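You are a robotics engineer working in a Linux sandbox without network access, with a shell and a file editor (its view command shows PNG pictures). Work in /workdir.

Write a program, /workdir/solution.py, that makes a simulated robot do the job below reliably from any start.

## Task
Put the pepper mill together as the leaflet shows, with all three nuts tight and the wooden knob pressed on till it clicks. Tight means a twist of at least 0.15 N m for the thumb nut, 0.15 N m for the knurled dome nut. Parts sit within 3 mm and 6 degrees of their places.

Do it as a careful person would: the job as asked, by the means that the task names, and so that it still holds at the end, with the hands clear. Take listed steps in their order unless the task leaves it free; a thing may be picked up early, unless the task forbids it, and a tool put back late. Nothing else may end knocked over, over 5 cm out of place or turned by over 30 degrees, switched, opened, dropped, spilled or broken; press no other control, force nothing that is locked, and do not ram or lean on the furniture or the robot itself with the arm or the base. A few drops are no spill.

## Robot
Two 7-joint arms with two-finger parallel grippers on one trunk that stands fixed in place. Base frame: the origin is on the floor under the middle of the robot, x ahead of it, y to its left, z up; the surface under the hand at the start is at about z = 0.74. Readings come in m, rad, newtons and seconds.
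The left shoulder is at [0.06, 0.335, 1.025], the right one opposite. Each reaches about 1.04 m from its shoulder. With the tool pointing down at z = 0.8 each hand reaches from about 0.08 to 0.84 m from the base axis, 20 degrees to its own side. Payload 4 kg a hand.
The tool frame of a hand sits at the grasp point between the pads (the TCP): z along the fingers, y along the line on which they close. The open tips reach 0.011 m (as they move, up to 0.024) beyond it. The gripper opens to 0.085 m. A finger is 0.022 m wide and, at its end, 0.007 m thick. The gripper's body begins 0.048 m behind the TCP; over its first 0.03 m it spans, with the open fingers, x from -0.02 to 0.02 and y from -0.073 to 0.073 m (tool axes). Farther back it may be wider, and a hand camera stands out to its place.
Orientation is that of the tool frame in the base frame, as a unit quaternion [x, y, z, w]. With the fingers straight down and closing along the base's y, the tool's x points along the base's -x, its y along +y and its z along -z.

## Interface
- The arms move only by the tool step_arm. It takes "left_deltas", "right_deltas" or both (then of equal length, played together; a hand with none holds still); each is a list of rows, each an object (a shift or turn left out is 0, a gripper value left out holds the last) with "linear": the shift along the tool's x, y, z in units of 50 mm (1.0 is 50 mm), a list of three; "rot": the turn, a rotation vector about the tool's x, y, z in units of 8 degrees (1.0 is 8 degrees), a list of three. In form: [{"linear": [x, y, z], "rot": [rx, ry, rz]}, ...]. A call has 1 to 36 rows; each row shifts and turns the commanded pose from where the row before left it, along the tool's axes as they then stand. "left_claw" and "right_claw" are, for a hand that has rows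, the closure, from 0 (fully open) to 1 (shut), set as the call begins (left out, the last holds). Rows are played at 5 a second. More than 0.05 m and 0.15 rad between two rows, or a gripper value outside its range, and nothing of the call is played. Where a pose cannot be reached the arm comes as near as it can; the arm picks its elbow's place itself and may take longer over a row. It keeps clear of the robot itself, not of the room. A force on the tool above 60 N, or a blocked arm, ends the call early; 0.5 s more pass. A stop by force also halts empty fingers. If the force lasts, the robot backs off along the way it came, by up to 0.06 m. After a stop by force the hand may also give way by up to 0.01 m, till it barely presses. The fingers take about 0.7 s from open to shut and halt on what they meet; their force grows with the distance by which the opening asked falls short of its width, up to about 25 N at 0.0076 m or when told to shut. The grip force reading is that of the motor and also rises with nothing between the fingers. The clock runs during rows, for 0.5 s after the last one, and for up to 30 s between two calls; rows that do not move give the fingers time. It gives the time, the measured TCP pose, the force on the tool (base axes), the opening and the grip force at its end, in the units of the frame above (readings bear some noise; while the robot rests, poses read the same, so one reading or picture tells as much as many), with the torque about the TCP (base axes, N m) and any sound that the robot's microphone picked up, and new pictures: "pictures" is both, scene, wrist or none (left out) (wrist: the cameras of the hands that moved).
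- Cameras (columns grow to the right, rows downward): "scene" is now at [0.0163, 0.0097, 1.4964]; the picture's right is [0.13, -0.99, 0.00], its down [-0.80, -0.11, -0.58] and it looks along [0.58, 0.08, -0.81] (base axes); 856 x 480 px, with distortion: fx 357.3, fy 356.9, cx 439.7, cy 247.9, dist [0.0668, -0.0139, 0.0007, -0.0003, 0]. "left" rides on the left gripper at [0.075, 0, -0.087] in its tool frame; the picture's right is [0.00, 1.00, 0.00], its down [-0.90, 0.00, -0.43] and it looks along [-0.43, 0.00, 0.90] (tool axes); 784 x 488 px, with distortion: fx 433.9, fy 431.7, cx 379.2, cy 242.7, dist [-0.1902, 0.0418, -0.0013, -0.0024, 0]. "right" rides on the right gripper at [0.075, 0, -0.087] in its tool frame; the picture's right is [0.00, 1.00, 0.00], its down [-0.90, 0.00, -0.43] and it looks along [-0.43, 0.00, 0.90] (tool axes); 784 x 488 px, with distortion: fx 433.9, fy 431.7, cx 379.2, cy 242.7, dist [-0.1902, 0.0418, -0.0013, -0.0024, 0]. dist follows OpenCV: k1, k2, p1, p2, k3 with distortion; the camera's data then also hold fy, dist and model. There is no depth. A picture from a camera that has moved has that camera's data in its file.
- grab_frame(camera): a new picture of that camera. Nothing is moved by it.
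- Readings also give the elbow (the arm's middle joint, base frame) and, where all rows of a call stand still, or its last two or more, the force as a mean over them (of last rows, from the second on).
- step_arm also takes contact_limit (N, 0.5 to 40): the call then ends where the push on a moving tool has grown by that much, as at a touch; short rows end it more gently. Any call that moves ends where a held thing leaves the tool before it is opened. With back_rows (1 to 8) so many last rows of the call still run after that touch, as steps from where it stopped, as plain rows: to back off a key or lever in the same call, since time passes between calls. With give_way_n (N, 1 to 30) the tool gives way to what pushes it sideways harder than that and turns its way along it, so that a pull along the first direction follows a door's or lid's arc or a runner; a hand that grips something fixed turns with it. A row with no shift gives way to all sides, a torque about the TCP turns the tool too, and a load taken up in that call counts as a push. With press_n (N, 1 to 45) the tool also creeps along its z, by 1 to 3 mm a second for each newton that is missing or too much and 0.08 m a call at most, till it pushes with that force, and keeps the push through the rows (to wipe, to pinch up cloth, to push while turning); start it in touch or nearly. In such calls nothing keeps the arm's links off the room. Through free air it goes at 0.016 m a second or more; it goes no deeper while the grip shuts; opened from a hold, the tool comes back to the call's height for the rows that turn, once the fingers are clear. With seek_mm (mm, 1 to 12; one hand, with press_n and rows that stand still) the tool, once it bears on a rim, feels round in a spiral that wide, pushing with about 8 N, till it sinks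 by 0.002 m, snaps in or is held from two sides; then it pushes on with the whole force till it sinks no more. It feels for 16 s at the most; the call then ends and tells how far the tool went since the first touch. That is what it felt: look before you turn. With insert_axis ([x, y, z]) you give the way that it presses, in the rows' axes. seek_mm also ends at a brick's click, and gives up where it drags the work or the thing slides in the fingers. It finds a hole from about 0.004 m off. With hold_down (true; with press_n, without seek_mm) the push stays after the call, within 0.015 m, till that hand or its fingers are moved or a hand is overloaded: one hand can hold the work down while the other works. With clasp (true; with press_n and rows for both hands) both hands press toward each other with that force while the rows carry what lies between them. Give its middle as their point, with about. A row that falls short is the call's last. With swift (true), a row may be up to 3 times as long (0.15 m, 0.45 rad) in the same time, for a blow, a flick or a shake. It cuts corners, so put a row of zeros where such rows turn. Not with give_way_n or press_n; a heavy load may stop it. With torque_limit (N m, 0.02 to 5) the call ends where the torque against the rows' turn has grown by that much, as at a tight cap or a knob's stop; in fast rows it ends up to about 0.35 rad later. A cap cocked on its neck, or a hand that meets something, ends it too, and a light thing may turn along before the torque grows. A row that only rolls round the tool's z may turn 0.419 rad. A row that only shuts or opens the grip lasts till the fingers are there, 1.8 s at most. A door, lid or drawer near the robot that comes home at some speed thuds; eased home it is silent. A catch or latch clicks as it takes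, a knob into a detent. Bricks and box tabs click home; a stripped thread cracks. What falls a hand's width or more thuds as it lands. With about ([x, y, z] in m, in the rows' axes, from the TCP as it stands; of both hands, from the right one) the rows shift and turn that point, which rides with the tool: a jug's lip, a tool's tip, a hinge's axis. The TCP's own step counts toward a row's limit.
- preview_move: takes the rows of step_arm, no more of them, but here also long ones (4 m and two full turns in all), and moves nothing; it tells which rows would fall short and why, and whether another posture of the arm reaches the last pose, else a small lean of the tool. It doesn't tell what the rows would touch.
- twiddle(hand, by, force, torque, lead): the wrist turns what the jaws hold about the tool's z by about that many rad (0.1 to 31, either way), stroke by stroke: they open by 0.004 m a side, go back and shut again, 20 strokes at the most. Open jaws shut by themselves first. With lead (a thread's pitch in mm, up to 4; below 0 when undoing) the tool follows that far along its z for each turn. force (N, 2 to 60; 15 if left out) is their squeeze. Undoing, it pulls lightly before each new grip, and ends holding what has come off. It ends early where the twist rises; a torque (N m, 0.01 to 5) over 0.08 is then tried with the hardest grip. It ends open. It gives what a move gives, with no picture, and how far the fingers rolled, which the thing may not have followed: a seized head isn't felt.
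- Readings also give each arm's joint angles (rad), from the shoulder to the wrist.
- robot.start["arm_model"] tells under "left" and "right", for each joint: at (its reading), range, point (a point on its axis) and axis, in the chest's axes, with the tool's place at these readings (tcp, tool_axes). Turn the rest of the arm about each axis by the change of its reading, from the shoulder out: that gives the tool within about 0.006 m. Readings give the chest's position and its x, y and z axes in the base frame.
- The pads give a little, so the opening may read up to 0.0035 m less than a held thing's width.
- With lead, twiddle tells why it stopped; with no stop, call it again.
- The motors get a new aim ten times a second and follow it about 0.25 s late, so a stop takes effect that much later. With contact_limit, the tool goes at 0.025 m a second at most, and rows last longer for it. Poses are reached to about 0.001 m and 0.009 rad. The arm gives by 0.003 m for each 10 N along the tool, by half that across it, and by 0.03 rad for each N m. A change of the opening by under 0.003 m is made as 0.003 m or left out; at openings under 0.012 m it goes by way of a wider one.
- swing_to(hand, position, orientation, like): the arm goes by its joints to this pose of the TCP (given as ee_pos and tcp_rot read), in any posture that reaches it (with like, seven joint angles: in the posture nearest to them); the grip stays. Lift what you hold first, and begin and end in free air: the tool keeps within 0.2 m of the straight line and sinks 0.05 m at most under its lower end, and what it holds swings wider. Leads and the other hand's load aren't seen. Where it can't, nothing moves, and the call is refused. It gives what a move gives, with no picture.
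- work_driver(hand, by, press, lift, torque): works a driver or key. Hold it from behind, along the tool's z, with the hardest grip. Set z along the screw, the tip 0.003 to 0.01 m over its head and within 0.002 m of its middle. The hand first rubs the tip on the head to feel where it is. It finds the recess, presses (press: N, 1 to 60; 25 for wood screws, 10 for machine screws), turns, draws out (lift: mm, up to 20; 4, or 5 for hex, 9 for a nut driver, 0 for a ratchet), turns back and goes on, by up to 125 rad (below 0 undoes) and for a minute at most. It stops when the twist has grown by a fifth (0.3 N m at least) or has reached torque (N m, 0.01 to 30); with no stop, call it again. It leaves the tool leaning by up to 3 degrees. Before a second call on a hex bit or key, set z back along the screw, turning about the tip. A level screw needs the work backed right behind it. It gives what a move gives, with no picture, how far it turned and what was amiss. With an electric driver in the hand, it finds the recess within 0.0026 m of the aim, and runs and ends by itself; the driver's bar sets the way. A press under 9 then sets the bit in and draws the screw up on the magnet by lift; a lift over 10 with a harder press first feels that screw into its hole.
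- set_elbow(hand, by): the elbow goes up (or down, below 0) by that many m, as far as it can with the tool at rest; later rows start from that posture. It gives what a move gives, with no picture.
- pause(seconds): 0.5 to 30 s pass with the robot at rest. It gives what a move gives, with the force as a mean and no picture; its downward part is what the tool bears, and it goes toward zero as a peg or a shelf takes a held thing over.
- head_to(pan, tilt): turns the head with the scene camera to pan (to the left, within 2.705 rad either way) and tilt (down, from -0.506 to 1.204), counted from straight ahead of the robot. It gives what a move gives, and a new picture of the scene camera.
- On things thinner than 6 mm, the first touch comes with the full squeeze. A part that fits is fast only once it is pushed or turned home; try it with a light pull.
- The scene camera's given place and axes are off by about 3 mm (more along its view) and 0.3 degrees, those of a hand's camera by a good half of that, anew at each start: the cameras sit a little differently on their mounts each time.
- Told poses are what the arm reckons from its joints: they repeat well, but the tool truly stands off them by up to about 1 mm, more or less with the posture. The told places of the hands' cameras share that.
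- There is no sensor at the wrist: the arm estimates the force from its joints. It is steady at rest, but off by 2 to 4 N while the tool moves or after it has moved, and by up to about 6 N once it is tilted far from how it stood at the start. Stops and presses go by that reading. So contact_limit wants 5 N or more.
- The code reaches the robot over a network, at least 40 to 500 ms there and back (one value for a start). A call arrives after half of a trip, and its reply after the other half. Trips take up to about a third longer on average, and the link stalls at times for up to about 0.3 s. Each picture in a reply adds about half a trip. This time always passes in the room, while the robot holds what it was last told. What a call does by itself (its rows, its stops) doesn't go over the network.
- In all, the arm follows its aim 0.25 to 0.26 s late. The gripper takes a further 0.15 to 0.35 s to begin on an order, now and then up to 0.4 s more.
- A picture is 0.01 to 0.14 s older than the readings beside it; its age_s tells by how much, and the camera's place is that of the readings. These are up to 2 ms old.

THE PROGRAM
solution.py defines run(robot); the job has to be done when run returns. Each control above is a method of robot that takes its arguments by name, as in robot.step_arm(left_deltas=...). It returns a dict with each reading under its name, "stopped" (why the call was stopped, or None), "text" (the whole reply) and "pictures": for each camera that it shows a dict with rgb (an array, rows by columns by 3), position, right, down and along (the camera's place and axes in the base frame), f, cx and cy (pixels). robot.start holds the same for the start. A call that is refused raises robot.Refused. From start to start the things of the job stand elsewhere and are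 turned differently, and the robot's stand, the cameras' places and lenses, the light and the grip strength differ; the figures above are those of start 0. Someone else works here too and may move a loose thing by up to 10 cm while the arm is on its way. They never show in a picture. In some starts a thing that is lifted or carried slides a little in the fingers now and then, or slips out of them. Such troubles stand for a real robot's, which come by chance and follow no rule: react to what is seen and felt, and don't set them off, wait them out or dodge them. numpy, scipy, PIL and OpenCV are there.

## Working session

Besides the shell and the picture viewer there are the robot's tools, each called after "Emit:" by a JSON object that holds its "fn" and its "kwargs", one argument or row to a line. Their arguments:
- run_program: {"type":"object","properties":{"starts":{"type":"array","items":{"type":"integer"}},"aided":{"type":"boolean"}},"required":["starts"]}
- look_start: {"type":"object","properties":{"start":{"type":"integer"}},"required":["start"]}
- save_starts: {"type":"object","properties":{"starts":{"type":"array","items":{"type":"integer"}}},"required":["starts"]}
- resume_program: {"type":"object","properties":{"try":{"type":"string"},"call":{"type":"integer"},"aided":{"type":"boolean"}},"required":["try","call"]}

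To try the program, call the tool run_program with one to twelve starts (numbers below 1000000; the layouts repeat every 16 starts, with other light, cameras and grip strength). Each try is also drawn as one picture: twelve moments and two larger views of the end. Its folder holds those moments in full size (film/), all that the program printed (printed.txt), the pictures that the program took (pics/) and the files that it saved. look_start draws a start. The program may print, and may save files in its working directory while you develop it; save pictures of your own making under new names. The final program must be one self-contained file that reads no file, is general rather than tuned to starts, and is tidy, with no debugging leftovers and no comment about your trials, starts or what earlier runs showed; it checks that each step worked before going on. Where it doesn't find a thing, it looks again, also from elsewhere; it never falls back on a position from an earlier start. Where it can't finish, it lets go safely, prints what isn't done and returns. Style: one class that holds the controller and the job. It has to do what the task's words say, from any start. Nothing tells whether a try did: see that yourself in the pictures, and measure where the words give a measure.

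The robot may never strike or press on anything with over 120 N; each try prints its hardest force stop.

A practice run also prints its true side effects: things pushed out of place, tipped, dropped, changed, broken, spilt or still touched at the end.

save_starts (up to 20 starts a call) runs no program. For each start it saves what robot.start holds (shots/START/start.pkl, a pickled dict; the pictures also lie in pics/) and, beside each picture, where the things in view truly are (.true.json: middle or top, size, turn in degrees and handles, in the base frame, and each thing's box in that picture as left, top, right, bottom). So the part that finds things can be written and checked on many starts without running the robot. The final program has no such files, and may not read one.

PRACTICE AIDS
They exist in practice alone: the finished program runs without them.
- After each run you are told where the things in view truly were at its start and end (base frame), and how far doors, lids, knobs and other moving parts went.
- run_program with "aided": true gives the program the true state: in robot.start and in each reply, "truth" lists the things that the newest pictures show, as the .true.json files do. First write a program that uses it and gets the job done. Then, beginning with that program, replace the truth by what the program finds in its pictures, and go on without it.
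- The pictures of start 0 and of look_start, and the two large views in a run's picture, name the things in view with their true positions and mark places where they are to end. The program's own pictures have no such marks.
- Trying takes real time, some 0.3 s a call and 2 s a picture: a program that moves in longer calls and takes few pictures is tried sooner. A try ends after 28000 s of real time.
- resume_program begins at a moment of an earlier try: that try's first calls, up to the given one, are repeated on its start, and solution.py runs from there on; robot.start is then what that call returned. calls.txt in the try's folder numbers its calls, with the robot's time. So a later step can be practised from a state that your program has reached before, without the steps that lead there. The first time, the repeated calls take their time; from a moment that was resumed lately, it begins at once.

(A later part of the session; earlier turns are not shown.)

```bash
cd /workdir && cat src/l_find.py
```

```text
    # ------------------------------------------------------------ finding the parts

    def overview(self):
        """Views of the whole table from both hands; each time from a little elsewhere."""
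        sway = 45 * heading(135 * self.surveys) * bool(self.surveys)
        self.surveys += 1
        views = {hand: [] for hand in HANDS}
        for x, tilt, order in ((400, 10, HANDS), (600, 18, HANDS[::-1]), (780, 32, HANDS)):
            for inner in order:
                targets = {hand: sway + (x, 45 + SIDE[hand] * (140 if hand == inner else 380), TABLE) for hand in HANDS}
                goals = {hand: eye_pose(target, 370, bearing(target - self.shoulder[hand]) + 35 * SIDE[hand], tilt)
                         for hand, target in targets.items()}
                self.travel(goals, {hand: OPEN for hand in self.free_hands()}, exact=False)
                for hand in HANDS:
                    views[hand].append(self.look(hand))
        for hand in HANDS:
            if hand not in self.tint:
                self.calibrate(hand, views[hand])
        return views["left"] + views["right"]

    def chart(self, field):
        """Finds the leaflet, the two boards and what is fixed on them."""
        boards = [levelled(T, TABLE) for _, T in search(field, "board", 2, 1)]
        corners = [(k, T) for k, board in enumerate(boards) for T in spun("board", board)]
        _, shaft, k, board = best((*upright_shaft(field.views, T @ HOLDER_PLACE), k, T) for k, T in corners)
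        bridge = search(field, "bridge", 2, 2)[0][1][:3, 3]
        ribbed = min(spun("board", boards[1 - k]), key=lambda T: norm(carry(T, 90 * Y) - bridge))
        self.fixtures = [("leaflet", search(field, "leaflet", 1, 2)[0][1]), ("board", board), ("board", ribbed),
                         ("holder", levelled(shaft, BOARD)), ("peg", board @ PEG_PLACE),
                         *(("rib", ribbed @ place) for place in RIB_PLACES)]

    def survey(self):
        """Looks over the whole table for the case and for all parts that are still loose."""
        views = self.overview()
        field = evidence(views, *FIELD)
        score, case = search(field, "case", 2, 2)[0]
        self.say("survey case", score, case[:3, 3], bearing(case[:3, 0]))  #D
        if score < 0.2:
            raise RuntimeError("the case was not found")
        self.case = levelled(case, TABLE)
        if not self.fixtures:
            self.chart(field)
        for view in views:
            view.screens += self.screens()
        field = evidence(views, *FIELD)
        wanted = [step.kind for name, step in STEPS.items() if name not in self.fitted]
        if self.held:
            wanted.remove(self.held.part.kind)
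        sightings = [(score, kind, T) for kind in dict.fromkeys(wanted)
                     for score, T in search(field, kind, 3 + 2 * (kind in ("nut", "bush", "dome", "cone")), 3)]
        if "shaft" in wanted:
            score, T = upright_shaft(views, dict(self.fixtures)["holder"])
            sightings.append((1.5 * score, "shaft", T))
        self.loose = []
        for score, kind, T in sorted(sightings, key=lambda sighting: -sighting[0]):
            refuted = any(part.kind == kind and overlap(kind, T, kind, part.T) for part in self.refuted)
            if kind in wanted and score > 0.1 and self.vacant(kind, T, self.loose):
                if not refuted or self.surveys % 3 == 0:
                    wanted.remove(kind)
                    self.loose.append(SimpleNamespace(kind=kind, T=T))
                    self.say("survey", kind, score, self.where(kind, T))  #D
        self.clutter = clutter(field, [*self.mill(), *((part.kind, part.T) for part in self.loose)])

    def study(self, target, distance, screens):
        """Two views of the target from different sides, by whichever free hand sees it best."""
        ground, probes, choices = self.ground(), target + grid((14, 14, 0), 14), []
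        options = np.array(list(product((0, 50, 110), range(0, 360, 20), (12, 28, 42))))
        poses = np.array([eye_pose(target, distance + farther, yaw, tilt) for farther, yaw, tilt in options])
        eyes = np.array([carry(T, CAMERA) for T in poses])
        costs = options[:, 0] / 60 + abs(options[:, 2] - 28) / 40
        costs += 100 * (intrusion(ground, gripper_points(OPEN), poses)[:, -1] > -10)
        costs += [6 * hidden(screens, probes, eye) for eye in eyes]
        sights = unit(eyes - target)
        alike = np.maximum(0, 38 - np.degrees(np.arccos(np.clip(sights @ sights.T, -1, 1)))) / 6
        for hand in self.free_hands():
            single = costs + self.effort(hand, poses) + abs(target[1] - self.shoulder[hand][1]) / 1000
            rolls = posture(hand, self.shoulder[hand], poses)[2]
            start = abs(rolls - 180 + np.degrees(self.state[hand + "_joint angles"][6]))
            pairs = single[:, None] + single + alike + (start[:, None] + abs(rolls[:, None] - rolls)) / 400
            choices.append((-pairs.min(), hand, np.unravel_index(pairs.argmin(), pairs.shape)))
        _, hand, pair = best(choices)
        self.park(OTHER[hand])
        views = []
        for k in pair:
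            self.travel({hand: poses[k]}, {hand: OPEN}, exact=False)
            views.append(self.look(hand, screens))
        return views

    def match(self, views, part):
        """The part's pose in close views, where it was or within reach of there; None if it is not seen."""
        kind, others = part.kind, [other for other in self.loose if other is not part]
        field = evidence(views, carry(part.T, SHAPES[kind].middle), (130, 130))
        score, T = settled(views, kind, part.T)
        sightings = [(1.1 * score, T), *(entry for entry in search(field, kind, 3, 3) if self.vacant(kind, entry[1], others))]
        self.say("match", kind, *(f"{score:.2f} {self.where(kind, T)} |" for score, T in sightings[:3]))  #D
        for score, T in sorted(sightings, key=lambda sighting: -sighting[0]):
            rival = settled(views, RIVALS[kind], T)[0] if kind in RIVALS else 0
            self.say("rival", rival) if rival else None  #D
            if score > max(0.25, rival):
                return T
        return None

    def inspect(self, part):
        """Looks at the part closely, following it if it has been moved; returns the views if it is found."""
        s, farther = SHAPES[part.kind], 0
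        for _ in range(4):
            middle = carry(part.T, s.middle)
            views = self.study(middle, 170 + 0.55 * np.ptp(s.skin[:, 0], axis=0).max() + farther, self.screens())
            T = self.match(views, part)
            if T is None and farther:
                break
            if T is not None:
                part.T = T
                if not farther and norm(carry(T, s.middle) - middle) < 35:
                    self.recheck(views, [other for other in self.loose if other is not part], middle)
                    return views
            farther = 130 if T is None else 0
        return None

    def recheck(self, views, parts, centre):
        """Improves the poses of those parts that lie near the centre of close views."""
        for part in parts:
            if norm(carry(part.T, SHAPES[part.kind].middle) - centre) < 110 and part.kind != "shaft":
                score, T = settled(views, part.kind, part.T)
                if score > 0.4:
                    part.T = T

    def find(self, kind):
        """A loose part of this kind, and close views of it."""
        for looked in range(3):
            if looked:
                self.survey()
            for part in [part for part in self.loose if part.kind == kind]:
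                views = self.inspect(part)
                if views:
                    return part, views
                self.refuted.append(part)
                self.forget(part)
        raise RuntimeError(f"the {kind} was not found")

    def forget(self, part):
        self.loose = [other for other in self.loose if other is not part]

    def find_case(self):
        middle = carry(self.case, 70 * Z)
        views = self.study(middle, 330, self.screens(mill=False))
        field = evidence(views, middle, (130, 130))
        score, T = best([settled(views, "case", self.case), *search(field, "case", 1, 2)])
        self.say("find case", score, T[:3, 3] - self.case[:3, 3])  #D
        if score > 0.2:
            self.case = levelled(T, TABLE)
        else:
            self.survey()

    # ------------------------------------------------------------ picking up and setting down

    def handiness(self, hand, poses):
        """A cost for tool poses at the mill: the other hand's camera should see in between the fingers."""
        return 0.6 * (poses[:, :3, 1] @ self.case[:3, 0]) ** 2 + 0.12 * (1 - SIDE[hand] * poses[:, 1, 0])

    def plan(self, part, goals, stroke):
        """The easiest way to take the part to one of the goals and to move it by the stroke from there."""
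        kind, ground, body = part.kind, self.ground(part), fingers(part.kind)
        starts = spun(kind, part.T)
        if kind in REVERSIBLE:
            starts = np.r_[starts, spun(kind, flipped(kind, part.T))]

        def costs(poses, offset):
            both = np.array([poses, poses])
            both[1, :, :3, 3] += offset
            lean = np.degrees(np.arccos(np.clip(-poses[:, 2, 2], -1, 1)))
            cost = np.array([self.effort(hand, both).max(0) for hand in HANDS]) + (lean / 55) ** 2 + 100 * (lean > 95)
            possible = cost.min(0) < 40
            if possible.any():
                cost[:, possible] += crowding(ground, body, poses[possible])
            return cost

        choice = SimpleNamespace(cost=20.0, hand=None)
        for cost, grip, squared in grips(kind):
            if cost >= choice.cost:
                break
            here = costs(starts @ grip, 40 * Z)
            if cost + here.min() >= choice.cost:
                continue
            there = costs(goals @ squared, stroke) + [self.handiness(hand, goals @ squared) for hand in HANDS]
            for hand, first, second in zip(HANDS, here, there):
                total = cost + first.min() + second.min() + abs(part.T[1, 3] - self.shoulder[hand][1]) / 1500
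                if total < choice.cost:
                    choice = SimpleNamespace(cost=total, hand=hand, grip=grip,
                                             start=starts[first.argmin()], goal=goals[second.argmin()])
        self.say("plan", kind, choice.hand, choice.cost, *([self.told(choice.start @ choice.grip), "grip", choice.grip[:3, 3], "goal", self.told(choice.goal @ choice.grip)] if choice.hand else []))  #D
        return choice if choice.hand else None

    def sight(self, part, views):
        """Improves the part's pose with one more view, which has to show it."""
        s = SHAPES[part.kind]
        spin = 2 if part.kind in PERIOD else 0.01
        before = part.T  #D
        part.T = refine(views, s, part.T, (2, 2, 1.5, 1, 1, spin), (6, 4, 2.5, 1.5))
        self.say("sight", part.kind, part.T[:3, 3] - before[:3, 3], *(support([view], s, part.T) for view in views))  #D
        if support(views[-1:], s, part.T) < 0.15:
            raise RuntimeError(f"the {part.kind} is no longer where it was")

    def take(self, part, views, choice):
        """Picks the part up as planned."""
        hand, width, part.T = choice.hand, GRIPS[part.kind][0], choice.start

        def above(rise):
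            return moved(part.T @ choice.grip, rise * way_out(part.T @ choice.grip))

        self.bring(hand, above(55), width + SPARE)
        views = [*views, self.look(hand, self.screens())]
        self.sight(part, views)
        for rise in (14, 0):
            stopped = self.steer(hand, above(rise), limit=8)["stopped"]
            if stopped and not self.is_at(hand, above(rise), 0.6):
                self.steer(hand, above(rise), limit=8)
                if not self.is_at(hand, above(rise), 0.6):
                    raise RuntimeError(f"the fingers met something on their way to the {part.kind}")
        self.sight(part, [views[-1], self.look(hand, self.screens())])
        T = squeezed(part.kind, inverse(self.tool(hand)) @ part.T)
        self.set_fingers(hand, 0)
        self.say("gripped", part.kind, self.gap(hand), T[:3, 3], inverse(choice.grip)[:3, 3])  #D
        if not self.holds(hand, width):
            self.let_go(hand, max(width, self.gap(hand)))
            raise RuntimeError(f"the fingers did not get the {part.kind}")
        self.forget(part)
        self.held = SimpleNamespace(hand=hand, part=part, T=T, spin=np.eye(4), setbacks=0)
        self.go(hand, moved(self.aim[hand], 40 * Z), pace=10)
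        self.check_grip()

    def check_grip(self):
        if not self.holds(self.held.hand, GRIPS[self.held.part.kind][0]):
            raise RuntimeError(f"the {self.held.part.kind} slipped out of the fingers")

    def set_down(self, T):
        """Sets the held part down on the table at T."""
        hand, part = self.held.hand, self.held.part
        goal = T @ inverse(self.held.T)
        self.bring(hand, moved(goal, 45 * Z))
        for rise, pace in ((34, 5), (6, 4), (-3, 1.5)):
            self.steer(hand, moved(goal, rise * Z), pace)
        self.release()
        self.loose.append(part)

    def release(self):
        """Lets go of the held part where it is now."""
        held, self.held = self.held, None
        held.part.T = self.tool(held.hand) @ held.T
        self.let_go(held.hand, GRIPS[held.part.kind][0])

    def free_spots(self, part):
        """The nearest few places on the bare table, out of the drawer's way, with room for part and fingers."""
        need = np.ptp(SHAPES[part.kind].skin[:, 0], axis=0).max() / 2 + 35
        room = TILE * cv2.distanceTransform(np.uint8(self.ground(part)[..., 0] <= TABLE), cv2.DIST_L2, 3)
        spots = grid((160, 400, 0), 40) + (480, 40, TABLE)
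        spots = spots[(room[tiles(spots)] > need) & ~in_lane(self.case, spots, need)]
        remoteness = np.linalg.norm(spots - part.T[:3, 3], axis=1) + abs(spots[:, 0] - 480)
        return spots[np.argsort(remoteness)[:4]]

    def relay(self, part, views):
        """Moves the part to a free spot: upright if a grip allows that, else on its side."""
        kind, spots = part.kind, self.free_spots(part)
        tilts = [0] * (kind != "shaft") + [LYING[kind], -LYING[kind]] * 1 if kind in LYING else [0]
        for tilt in tilts if len(spots) else []:
            lying = resting(kind, turn(Y * tilt) @ pose(-SHAPES[kind].middle), 0)
            goals = np.array([pose(spot) @ turn(Z * yaw) @ lying for spot in spots for yaw in range(0, 360, 30)])
            choice = self.plan(part, goals, 45 * Z)
            if choice:
                self.take(part, views, choice)
                self.set_down(choice.goal)
                return
        raise RuntimeError(f"no grip on the {kind} is within reach")
```

```bash
cd /workdir && cat src/m_job.py src/z_run.py
```

```text
    # ------------------------------------------------------------ fitting the parts

    def watch(self, hand, target, beside):
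        """Brings the hand's camera to see a point of the mill, clear of the other hand at the poses beside."""
        other, target = OTHER[hand], carry(self.case, target)
        body = gripper_points(round(self.gap(other) + SPARE))[:, :3]
        ground = self.ground(extra=[carry(T, body) for T in beside])
        screens = [*self.screens(), (gripper(self.gap(other)), beside[0])]
        if self.held:
            screens.append((SHAPES[self.held.part.kind], beside[0] @ self.held.T))
        options = np.array(list(product((240, 280, 330), range(-75, 76, 15), (48, 62, 72))))
        poses = np.array([eye_pose(target, distance, yaw - 90 * SIDE[hand], tilt) for distance, yaw, tilt in options])
        eyes = [carry(T, CAMERA) for T in poses]
        probes, sight = target + grid((8, 8, 4), 4), carry(beside[0], CAMERA) - target
        costs = self.effort(hand, poses) + abs(options - (240, 0, 62)) @ (1 / 100, 1 / 200, 1 / 40)
        costs += 100 * (intrusion(ground, gripper_points(OPEN), poses)[:, -1] > 0)
        costs += [5 * hidden(screens, probes, eye) + max(0, 50 - angle(eye - target, sight)) / 15 for eye in eyes]
        self.say("watch", hand, options[costs.argmin()], costs.min())  #D
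        self.travel({hand: poses[costs.argmin()]}, {hand: OPEN}, exact=False)

    def gauge(self, hand, name):
        """Measures with both cameras where the case stands and how the step's part sits, held or fitted.

        Returns the part's pose in the case's frame.
        """
        views = [self.look(each, self.screens(mill=False)) for each in (hand, OTHER[hand])]
        case, tool, held = levelled(self.case, TABLE), self.tool(hand), self.held
        names = [other for other in self.fitted if other in MOVING or other == name]
        things = [(mill_shape(tuple(other for other in self.fitted if other not in names)), case, np.eye(4), "case")]
        for other in names:
            freedom = other if other in FREEDOMS else "resting"
            things.append((SHAPES[STEPS[other].kind], case @ self.fitted[other], np.eye(4), freedom))
        if held:
            self.check_grip()
            T = squeezed(held.part.kind, held.T)
            things.append((SHAPES[held.part.kind], tool @ T, inverse(T) @ shift(z=18), "held"))
        poses, supports = gauged(views, things)
        self.trace_gauge(name, views, things, poses, supports, names)  #D
        if supports[0] < 0.2:
            raise RuntimeError("the case is no longer where it was")
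        if supports[-1 if held else 1 + names.index(name)] < 0.12:
            raise RuntimeError(f"the {name} is not where it should be")
        self.case = poses[0]
        self.fitted.update({other: inverse(self.case) @ T for other, T in zip(names, poses[1:])})
        if held:
            held.T = inverse(tool) @ poses[-1]
            return self.carried()
        return self.fitted[name]

    def carried(self):
        """The held part's pose in the case's frame."""
        return inverse(self.case) @ self.tool(self.held.hand) @ self.held.T @ inverse(self.held.spin)

    def carrying(self, T):
        """The tool's pose that has the held part at the pose T in the case's frame."""
        return self.case @ T @ self.held.spin @ inverse(self.held.T)

    def track(self, name, z, ledge=None):
        """The part's pose in the case's frame at the height z on its way over a ledge."""
        seat = STEPS[name].seat
        if name == "knob":
            crank = self.fitted["crank"]
            return crank @ shift(CRANK_ARM, 0, z - STEPS["crank"].seat[2, 3])
        if ledge not in ON_SHAFT:
            return placed(seat, (*seat[:2, 3], z))
        shaft = self.fitted["shaft"]
        yaw = wrapped(bearing(shaft[:3, 0]), 90) if name == "crank" else 0
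        return shift(*carry(shaft, Z * (ledge - shaft[2, 3]))[:2], z) @ turn(Z * yaw)

    def entry(self, name):
        """The pose in the case's frame from which the part is brought to its seat."""
        if name == "drawer":
            return DRAWER_OUT
        top = PIN_TOP if "crank" in self.fitted else SHAFT_TIP if "shaft" in self.fitted else POST_TOP
        return placed(STEPS[name].seat, (*STEPS[name].seat[:2, 3], top + 14))

    def sits(self, name, T):
        """Whether the pose in the case's frame is on the part's track, and far enough along it."""
        step = STEPS[name]
        if name == "drawer":
            return abs(T[0, 3]) < 5 and T[1, 3] > DRAWER_HALF_IN[1, 3] - 12 and abs(T[2, 3] - step.seat[2, 3]) < 7
        aside = norm(T[:2, 3] - self.track(name, T[2, 3])[:2, 3])
        return aside < 4.5 and step.seat[2, 3] - 6 < T[2, 3] < step.deep and angle(T[:3, 2], Z) < 14

    def fetch(self, name):
        """Takes the step's part in a grip that suits its seat, by way of the table where there is none."""
        kind = STEPS[name].kind
        ends = (DRAWER_OUT, DRAWER_HALF_IN) if name == "drawer" else (STEPS[name].seat, self.entry(name))
        for _ in range(3):
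            part, views = self.find(kind)
            if self.sits(name, inverse(self.case) @ part.T):
                self.forget(part)
                self.fitted[name] = inverse(self.case) @ part.T
                return
            goal, other_end = self.case @ ends
            choice = self.plan(part, spun(kind, goal), (other_end - goal)[:3, 3])
            if choice:
                self.take(part, views, choice)
                self.held.spin = inverse(goal) @ choice.goal
                return
            self.relay(part, views)
        raise RuntimeError(f"no grip on the {name} suits its seat")

    def clear_lane(self):
        """Moves aside the parts that lie in the drawer's way."""
        def in_the_way(part):
            return in_lane(self.case, carry(part.T, SHAPES[part.kind].skin[:, 0]), 12).any()

        for part in [part for part in self.loose if part.kind != "drawer" and in_the_way(part)]:
            views = self.inspect(part)
            if views and in_the_way(part):
                self.relay(part, views)

    def slide_in(self):
        """Slides the held drawer half way into the case."""
        hand = self.held.hand
        self.steer(hand, self.carrying(moved(DRAWER_OUT, 5 * Z)))
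        for y in (-150, DRAWER_HALF_IN[1, 3]):
            self.gauge(hand, "drawer")
            here = placed(DRAWER_OUT, (0, self.carried()[1, 3], DRAWER_OUT[2, 3]))
            for forward in (1, 3):
                self.steer(hand, self.carrying(moved(here, forward * Y)))
            self.steer(hand, self.carrying(placed(here, (0, y, here[2, 3]))), limit=7)
            if self.gauge(hand, "drawer")[1, 3] < y - 6:
                raise RuntimeError("the drawer did not go in")

    def pass_ledge(self, name, ledge):
        """Lowers the held part past a ledge; where it catches, it is lifted and tried a little aside."""
        hand, step = self.held.hand, STEPS[name]
        probes = PROBES[:8] + TWISTS if (name, ledge) == ("crank", SQUARE_TOP) else PROBES
        for tries, (x, y, yaw) in enumerate(probes):
            def lower(z, pace, aside=shift(x, y) @ turn(Z * yaw)):
                return self.steer(hand, self.carrying(self.track(name, z, ledge) @ aside), pace)

            if tries or ledge not in (SQUARE_TOP, SQUARE_FOOT):
                lower(ledge + 6.5, 5)
                if tries < 2 or tries % 3 == 0:
                    self.gauge(hand, name)
                lower(ledge + 4.5, 3)
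            lower(ledge + 2.2, 3)
            lower(ledge - 5.5, 1.2)
            self.check_grip()
            z = self.carried()[2, 3]
            self.say("ledge", name, ledge, "try", tries, self.carried()[:3, 3], self.track(name, z, ledge)[:2, 3])  #D
            if z < ledge - 2.3:
                if yaw:
                    self.fitted["shaft"] = self.fitted["shaft"] @ turn(Z * yaw)
                return
            if z > ledge + 6 and tries:
                break
        raise RuntimeError(f"the {step.kind} caught on its way down")

    def lower(self, name):
        """Lowers the held part until it bears on its seat, or on the thread or pin above that."""
        hand, step = self.held.hand, STEPS[name]
        for ledge in step.ledges:
            self.pass_ledge(name, ledge)
        for _ in range(3):
            for z, pace in ((step.seat[2, 3] + 4, 3), (step.seat[2, 3] - 3, 1.2)):
                if self.carried()[2, 3] > z + 1:
                    here = self.carried()
                    self.steer(hand, self.carrying(placed(here, (*here[:2, 3], z))), pace)
            T = self.gauge(hand, name)
            if self.sits(name, T):
                return
        raise RuntimeError(f"the {name} did not come down to its seat")

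    def swing_crank(self, hand, yaw):
        """Turns the crank, by what the hand holds of it, from this yaw to the case's right."""
        if abs(yaw) > 0.7:
            arc = np.linspace(0, -yaw, 2 + int(abs(yaw) / 3))[1:]
            self.play({hand: [about(self.case, turn(Z * a)) @ self.aim[hand] for a in arc]}, contact_limit=10)
            self.fitted.update({name: turn(Z * -yaw) @ T for name, T in self.fitted.items() if name in MOVING})

    def press(self, hand):
        """Presses down, harder each time, until the knob clicks."""
        for force in (12, 20, 28, 36):
            reply = self.go(hand, moved(self.aim[hand], -Z * (8 + force / 2)), pace=0.8, contact_limit=force)
            self.clicked = "click" in str(reply.get("heard", ""))
            self.say("press", force, carry(inverse(self.case), self.tool(hand)[:3, 3]), reply.get("heard"))  #D
            if self.clicked:
                break

    def fit(self, name):
        """Brings the held part to its seat, lets go of it and checks that it stays there."""
        hand, step, part = self.held.hand, STEPS[name], self.held.part
        entry = self.entry(name)
        self.bring(hand, self.carrying(moved(entry, 30 * Z * (name == "drawer"))))
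        if name == "drawer":
            target, stations = (0, -68, 28), (DRAWER_OUT, DRAWER_HALF_IN)
        else:
            target = (*step.seat[:2, 3], step.ledges[0] + 4)
            stations = (placed(entry, (*target[:2], target[2] + 4)), entry, step.seat)
        self.watch(OTHER[hand], target, [self.carrying(T) for T in stations])
        self.gauge(hand, name)
        try:
            if name == "drawer":
                self.slide_in()
            else:
                self.lower(name)
        except RuntimeError:
            self.go(hand, self.carrying(entry), pace=6)
            raise
        if name == "crank":
            self.swing_crank(hand, bearing(self.carried()[:3, 0]))
        if name == "knob":
            self.swing_crank(hand, bearing(self.carried()[:3, 3]))
            self.press(hand)
        self.fitted[name] = self.carried()
        self.release()
        try:
            if not self.sits(name, self.gauge(hand, name)):
                raise RuntimeError(f"the {name} did not stay on its seat")
        except RuntimeError:
            part.T = self.case @ self.fitted.pop(name)
            self.loose.append(part)
            raise

    # ------------------------------------------------------------ pushing home and tightening

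    def upright_over(self, point, hands=HANDS, yaws=range(0, 360, 15)):
        """The hand and the turn (in the case's frame) with which an upright tool stands best at a point of the mill."""
        turns = np.array([pointing_down(yaw) for yaw in yaws])
        poses = self.case @ pose(point) @ turns
        costs = np.array([self.effort(hand, poses) + self.handiness(hand, poses)
                          + abs(poses[0, 1, 3] - self.shoulder[hand][1]) / 1000 for hand in hands])
        row, column = np.unravel_index(costs.argmin(), costs.shape)
        return hands[row], turns[column]

    def push_drawer(self, name):
        """Pushes the drawer home by its knob, with the side of the shut fingers."""
        home = STEPS[name].seat[1, 3]
        hand, R = self.upright_over((0, home - 60, 60), yaws=(90, 270))

        def before(y, rise=0):
            return self.case @ placed(R, (0, y - 30.5, 35 + rise))

        self.bring(hand, before(self.fitted[name][1, 3] - 10, 45), 0)
        self.watch(OTHER[hand], (0, -68, 28), [before(-115), before(home)])
        further = 0
        for _ in range(4):
            y = self.gauge(hand, name)[1, 3]
            if y > home - 2:
                self.go(hand, before(y - 12, 60))
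                return
            further += home - y if y > home - 10 else 0
            self.steer(hand, before(y - 10))
            self.steer(hand, before(home - 8), limit=8)
            self.steer(hand, before(home + min(further, 5)), 2, 8)
            self.fitted[name] = placed(STEPS[name].seat, (0, carry(inverse(self.case), self.tool(hand)[:3, 3])[1] + 30.5, 8))
            self.go(hand, before(self.fitted[name][1, 3] - 14, 5))
        raise RuntimeError("the drawer did not go home")

    def hold_crank(self, hand, name):
        """Takes the crank by its pin and holds it level, so that the shaft cannot turn."""
        def pin(crank):
            return carry(self.case @ crank, (CRANK_ARM, 0, 22.5))

        def grip(R):
            return placed(R, pin(self.fitted["crank"]) - (tip_reach(6) - 6) * R[:3, 2])

        options = np.array(list(product(range(135, 226, 15), (55, 65, 75))))
        poses = np.array([grip(self.case @ pointing_down(*option)) for option in options])
        costs = self.effort(hand, poses) + crowding(self.ground(), gripper_points(26), poses)
        R = poses[(costs + abs(options - (180, 65)) @ (1 / 100, 1 / 50)).argmin()]
        self.travel({hand: grip(R) @ shift(z=-45)}, {hand: 26})
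        self.gauge(OTHER[hand], name)
        for back in (15, 0):
            self.steer(hand, grip(R) @ shift(z=-back), limit=8)
        self.set_fingers(hand, 0)
        self.say("pin", self.gap(hand), pin(STEPS["crank"].seat) - pin(self.fitted["crank"]))  #D
        if not self.holds(hand, 6):
            raise RuntimeError("the fingers did not get the crank's pin")
        self.steer(hand, moved(self.tool(hand), pin(STEPS["crank"].seat) - pin(self.fitted["crank"])), 2)
        self.fitted["crank"] = STEPS["crank"].seat

    def tighten(self, name):
        """Screws a nut down until a second try meets the torque at once, and checks that it is down."""
        step, dome = STEPS[name], name == "dome nut"
        width = GRIPS[step.kind][0]

        def grip(T, rise=0):
            return self.case @ placed(R, T[:3, 3] + Z * (3 + tip_reach(width) + rise))

        hand, R = self.upright_over(step.seat[:3, 3] + 45 * Z, HANDS[:1] if dome else HANDS)
        self.bring(hand, grip(self.fitted[name], 24), width + SPARE)
        if dome:
            self.hold_crank(OTHER[hand], name)
        else:
            beside = [grip(self.fitted[name], 24) @ turn(Z * a) for a in range(0, 360, 30)]
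            self.watch(OTHER[hand], step.seat[:3, 3] + 16 * Z, beside + [moved(T, -30 * Z) for T in beside])
        T = self.gauge(hand, name)
        centre = pose(carry(T, 7 * Z) - 7 * Z)
        for rise in (12, 5, 0):
            self.steer(hand, grip(centre, rise), 4, 8)
        for _ in range(8):
            reply = self.note(self.robot.twiddle(hand=hand, by=31, force=15, torque=0.25, lead=1.0))
            self.aim[hand] = self.tool(hand)
            tight = "torque asked" in (reply["stopped"] or "") and abs(reply.get("fingers rolled", 0)) < 0.5
            if tight or "hold nothing" in reply["text"]:
                break
            low = grip(step.seat)[2, 3] - self.aim[hand][2, 3]
            if low > 0:
                self.go(hand, moved(self.aim[hand], low * Z))
        self.fitted[name] = step.seat
        self.let_go(hand, width, 28)
        T = self.gauge(hand, name)
        if dome:
            self.set_fingers(OTHER[hand], 26)
            self.go(OTHER[hand], self.aim[OTHER[hand]] @ shift(z=-45))
        if not tight or T[2, 3] > step.seat[2, 3] + 2.2:
            raise RuntimeError(f"the {name} is not tight")

    def press_knob(self, name):
        """Presses on the knob's top with the shut fingers, unless it has clicked home already."""
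        if self.clicked:
            return
        hand, R = self.upright_over(STEPS[name].seat[:3, 3] + 60 * Z)

        def over(rise):
            return self.case @ placed(R, carry(self.fitted[name], 34 * Z) + Z * (tip_reach(0) + rise))

        self.bring(hand, over(18), 0)
        self.watch(OTHER[hand], STEPS[name].seat[:3, 3] + 20 * Z, [over(18), over(-10)])
        self.gauge(hand, name)
        for rise in (8, 2):
            self.steer(hand, over(rise))
        self.press(hand)
        self.go(hand, over(25))
        T = inverse(self.fitted["crank"]) @ self.gauge(hand, name)
        if not self.clicked and T[2, 3] > 9:
            raise RuntimeError("the knob did not click")

    # ------------------------------------------------------------ the job

    def assemble(self, name):
        """Does one step of the leaflet, going on from wherever an earlier attempt has left it."""
        if self.case is None:
            self.survey()
        if name not in self.fitted and not self.held:
            if name == "drawer":
                self.clear_lane()
            self.fetch(name)
        if self.held:
            self.fit(name)
        finish = {"drawer": self.push_drawer, "nut": self.tighten, "dome": self.tighten, "knob": self.press_knob}
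        if STEPS[name].kind in finish:
            finish[STEPS[name].kind](name)
        if name not in MOVING:
            self.fitted[name] = STEPS[name].seat

    def clear_hands(self, keep):
        """Takes both hands away from the work; a held part is put back unless it is to be kept."""
        self.note(self.robot.pause(seconds=1))
        held = self.held
        if held and not self.holds(held.hand, GRIPS[held.part.kind][0]):
            held.part.T = resting(held.part.kind, self.tool(held.hand) @ held.T, TABLE)
            self.loose.append(held.part)
            self.held = None
        for hand in self.free_hands():
            if not self.is_at(hand, PARKED[hand]):
                if self.gap(hand) > 2 and self.state[hand + "_gripper_force"] > 5:
                    self.set_fingers(hand, self.gap(hand) + SPARE)
                self.steer(hand, moved(self.aim[hand], 40 * way_out(self.aim[hand])), limit=15)
        self.park(*HANDS)
        if self.held and not keep:
            self.set_down(held.part.T)
            self.park(*HANDS)

    def persist(self, name):
        """Tries a step until it works or the attempts are used up; returns what went wrong last, or None."""
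        trouble = None
        for attempt in range(ATTEMPTS):
            try:
                if attempt:
                    if self.held:
                        self.held.setbacks += 1
                    self.clear_hands(keep=self.held and self.held.setbacks < 3)
                    if self.case is not None:
                        self.find_case()
                self.assemble(name)
                return None
            except (RuntimeError, self.robot.Refused) as error:
                trouble = error
                self.trace_trouble(name, error)  #D
        return trouble

    def build(self):
        for index, name in enumerate(STEPS):
            if name in self.finished: continue  #D
            self.checkpoint(name)  #D
            trouble = self.persist(name)
            if trouble:
                print(f"Not done: {', '.join(list(STEPS)[index:])} ({trouble}).")
                break
            self.finished.append(name)  #D
        try:
            self.clear_hands(keep=False)
        except (RuntimeError, self.robot.Refused) as error:
            print(f"The hands could not be taken clear ({error}).")


def run(robot):
    MillBuilder(robot).build()
```

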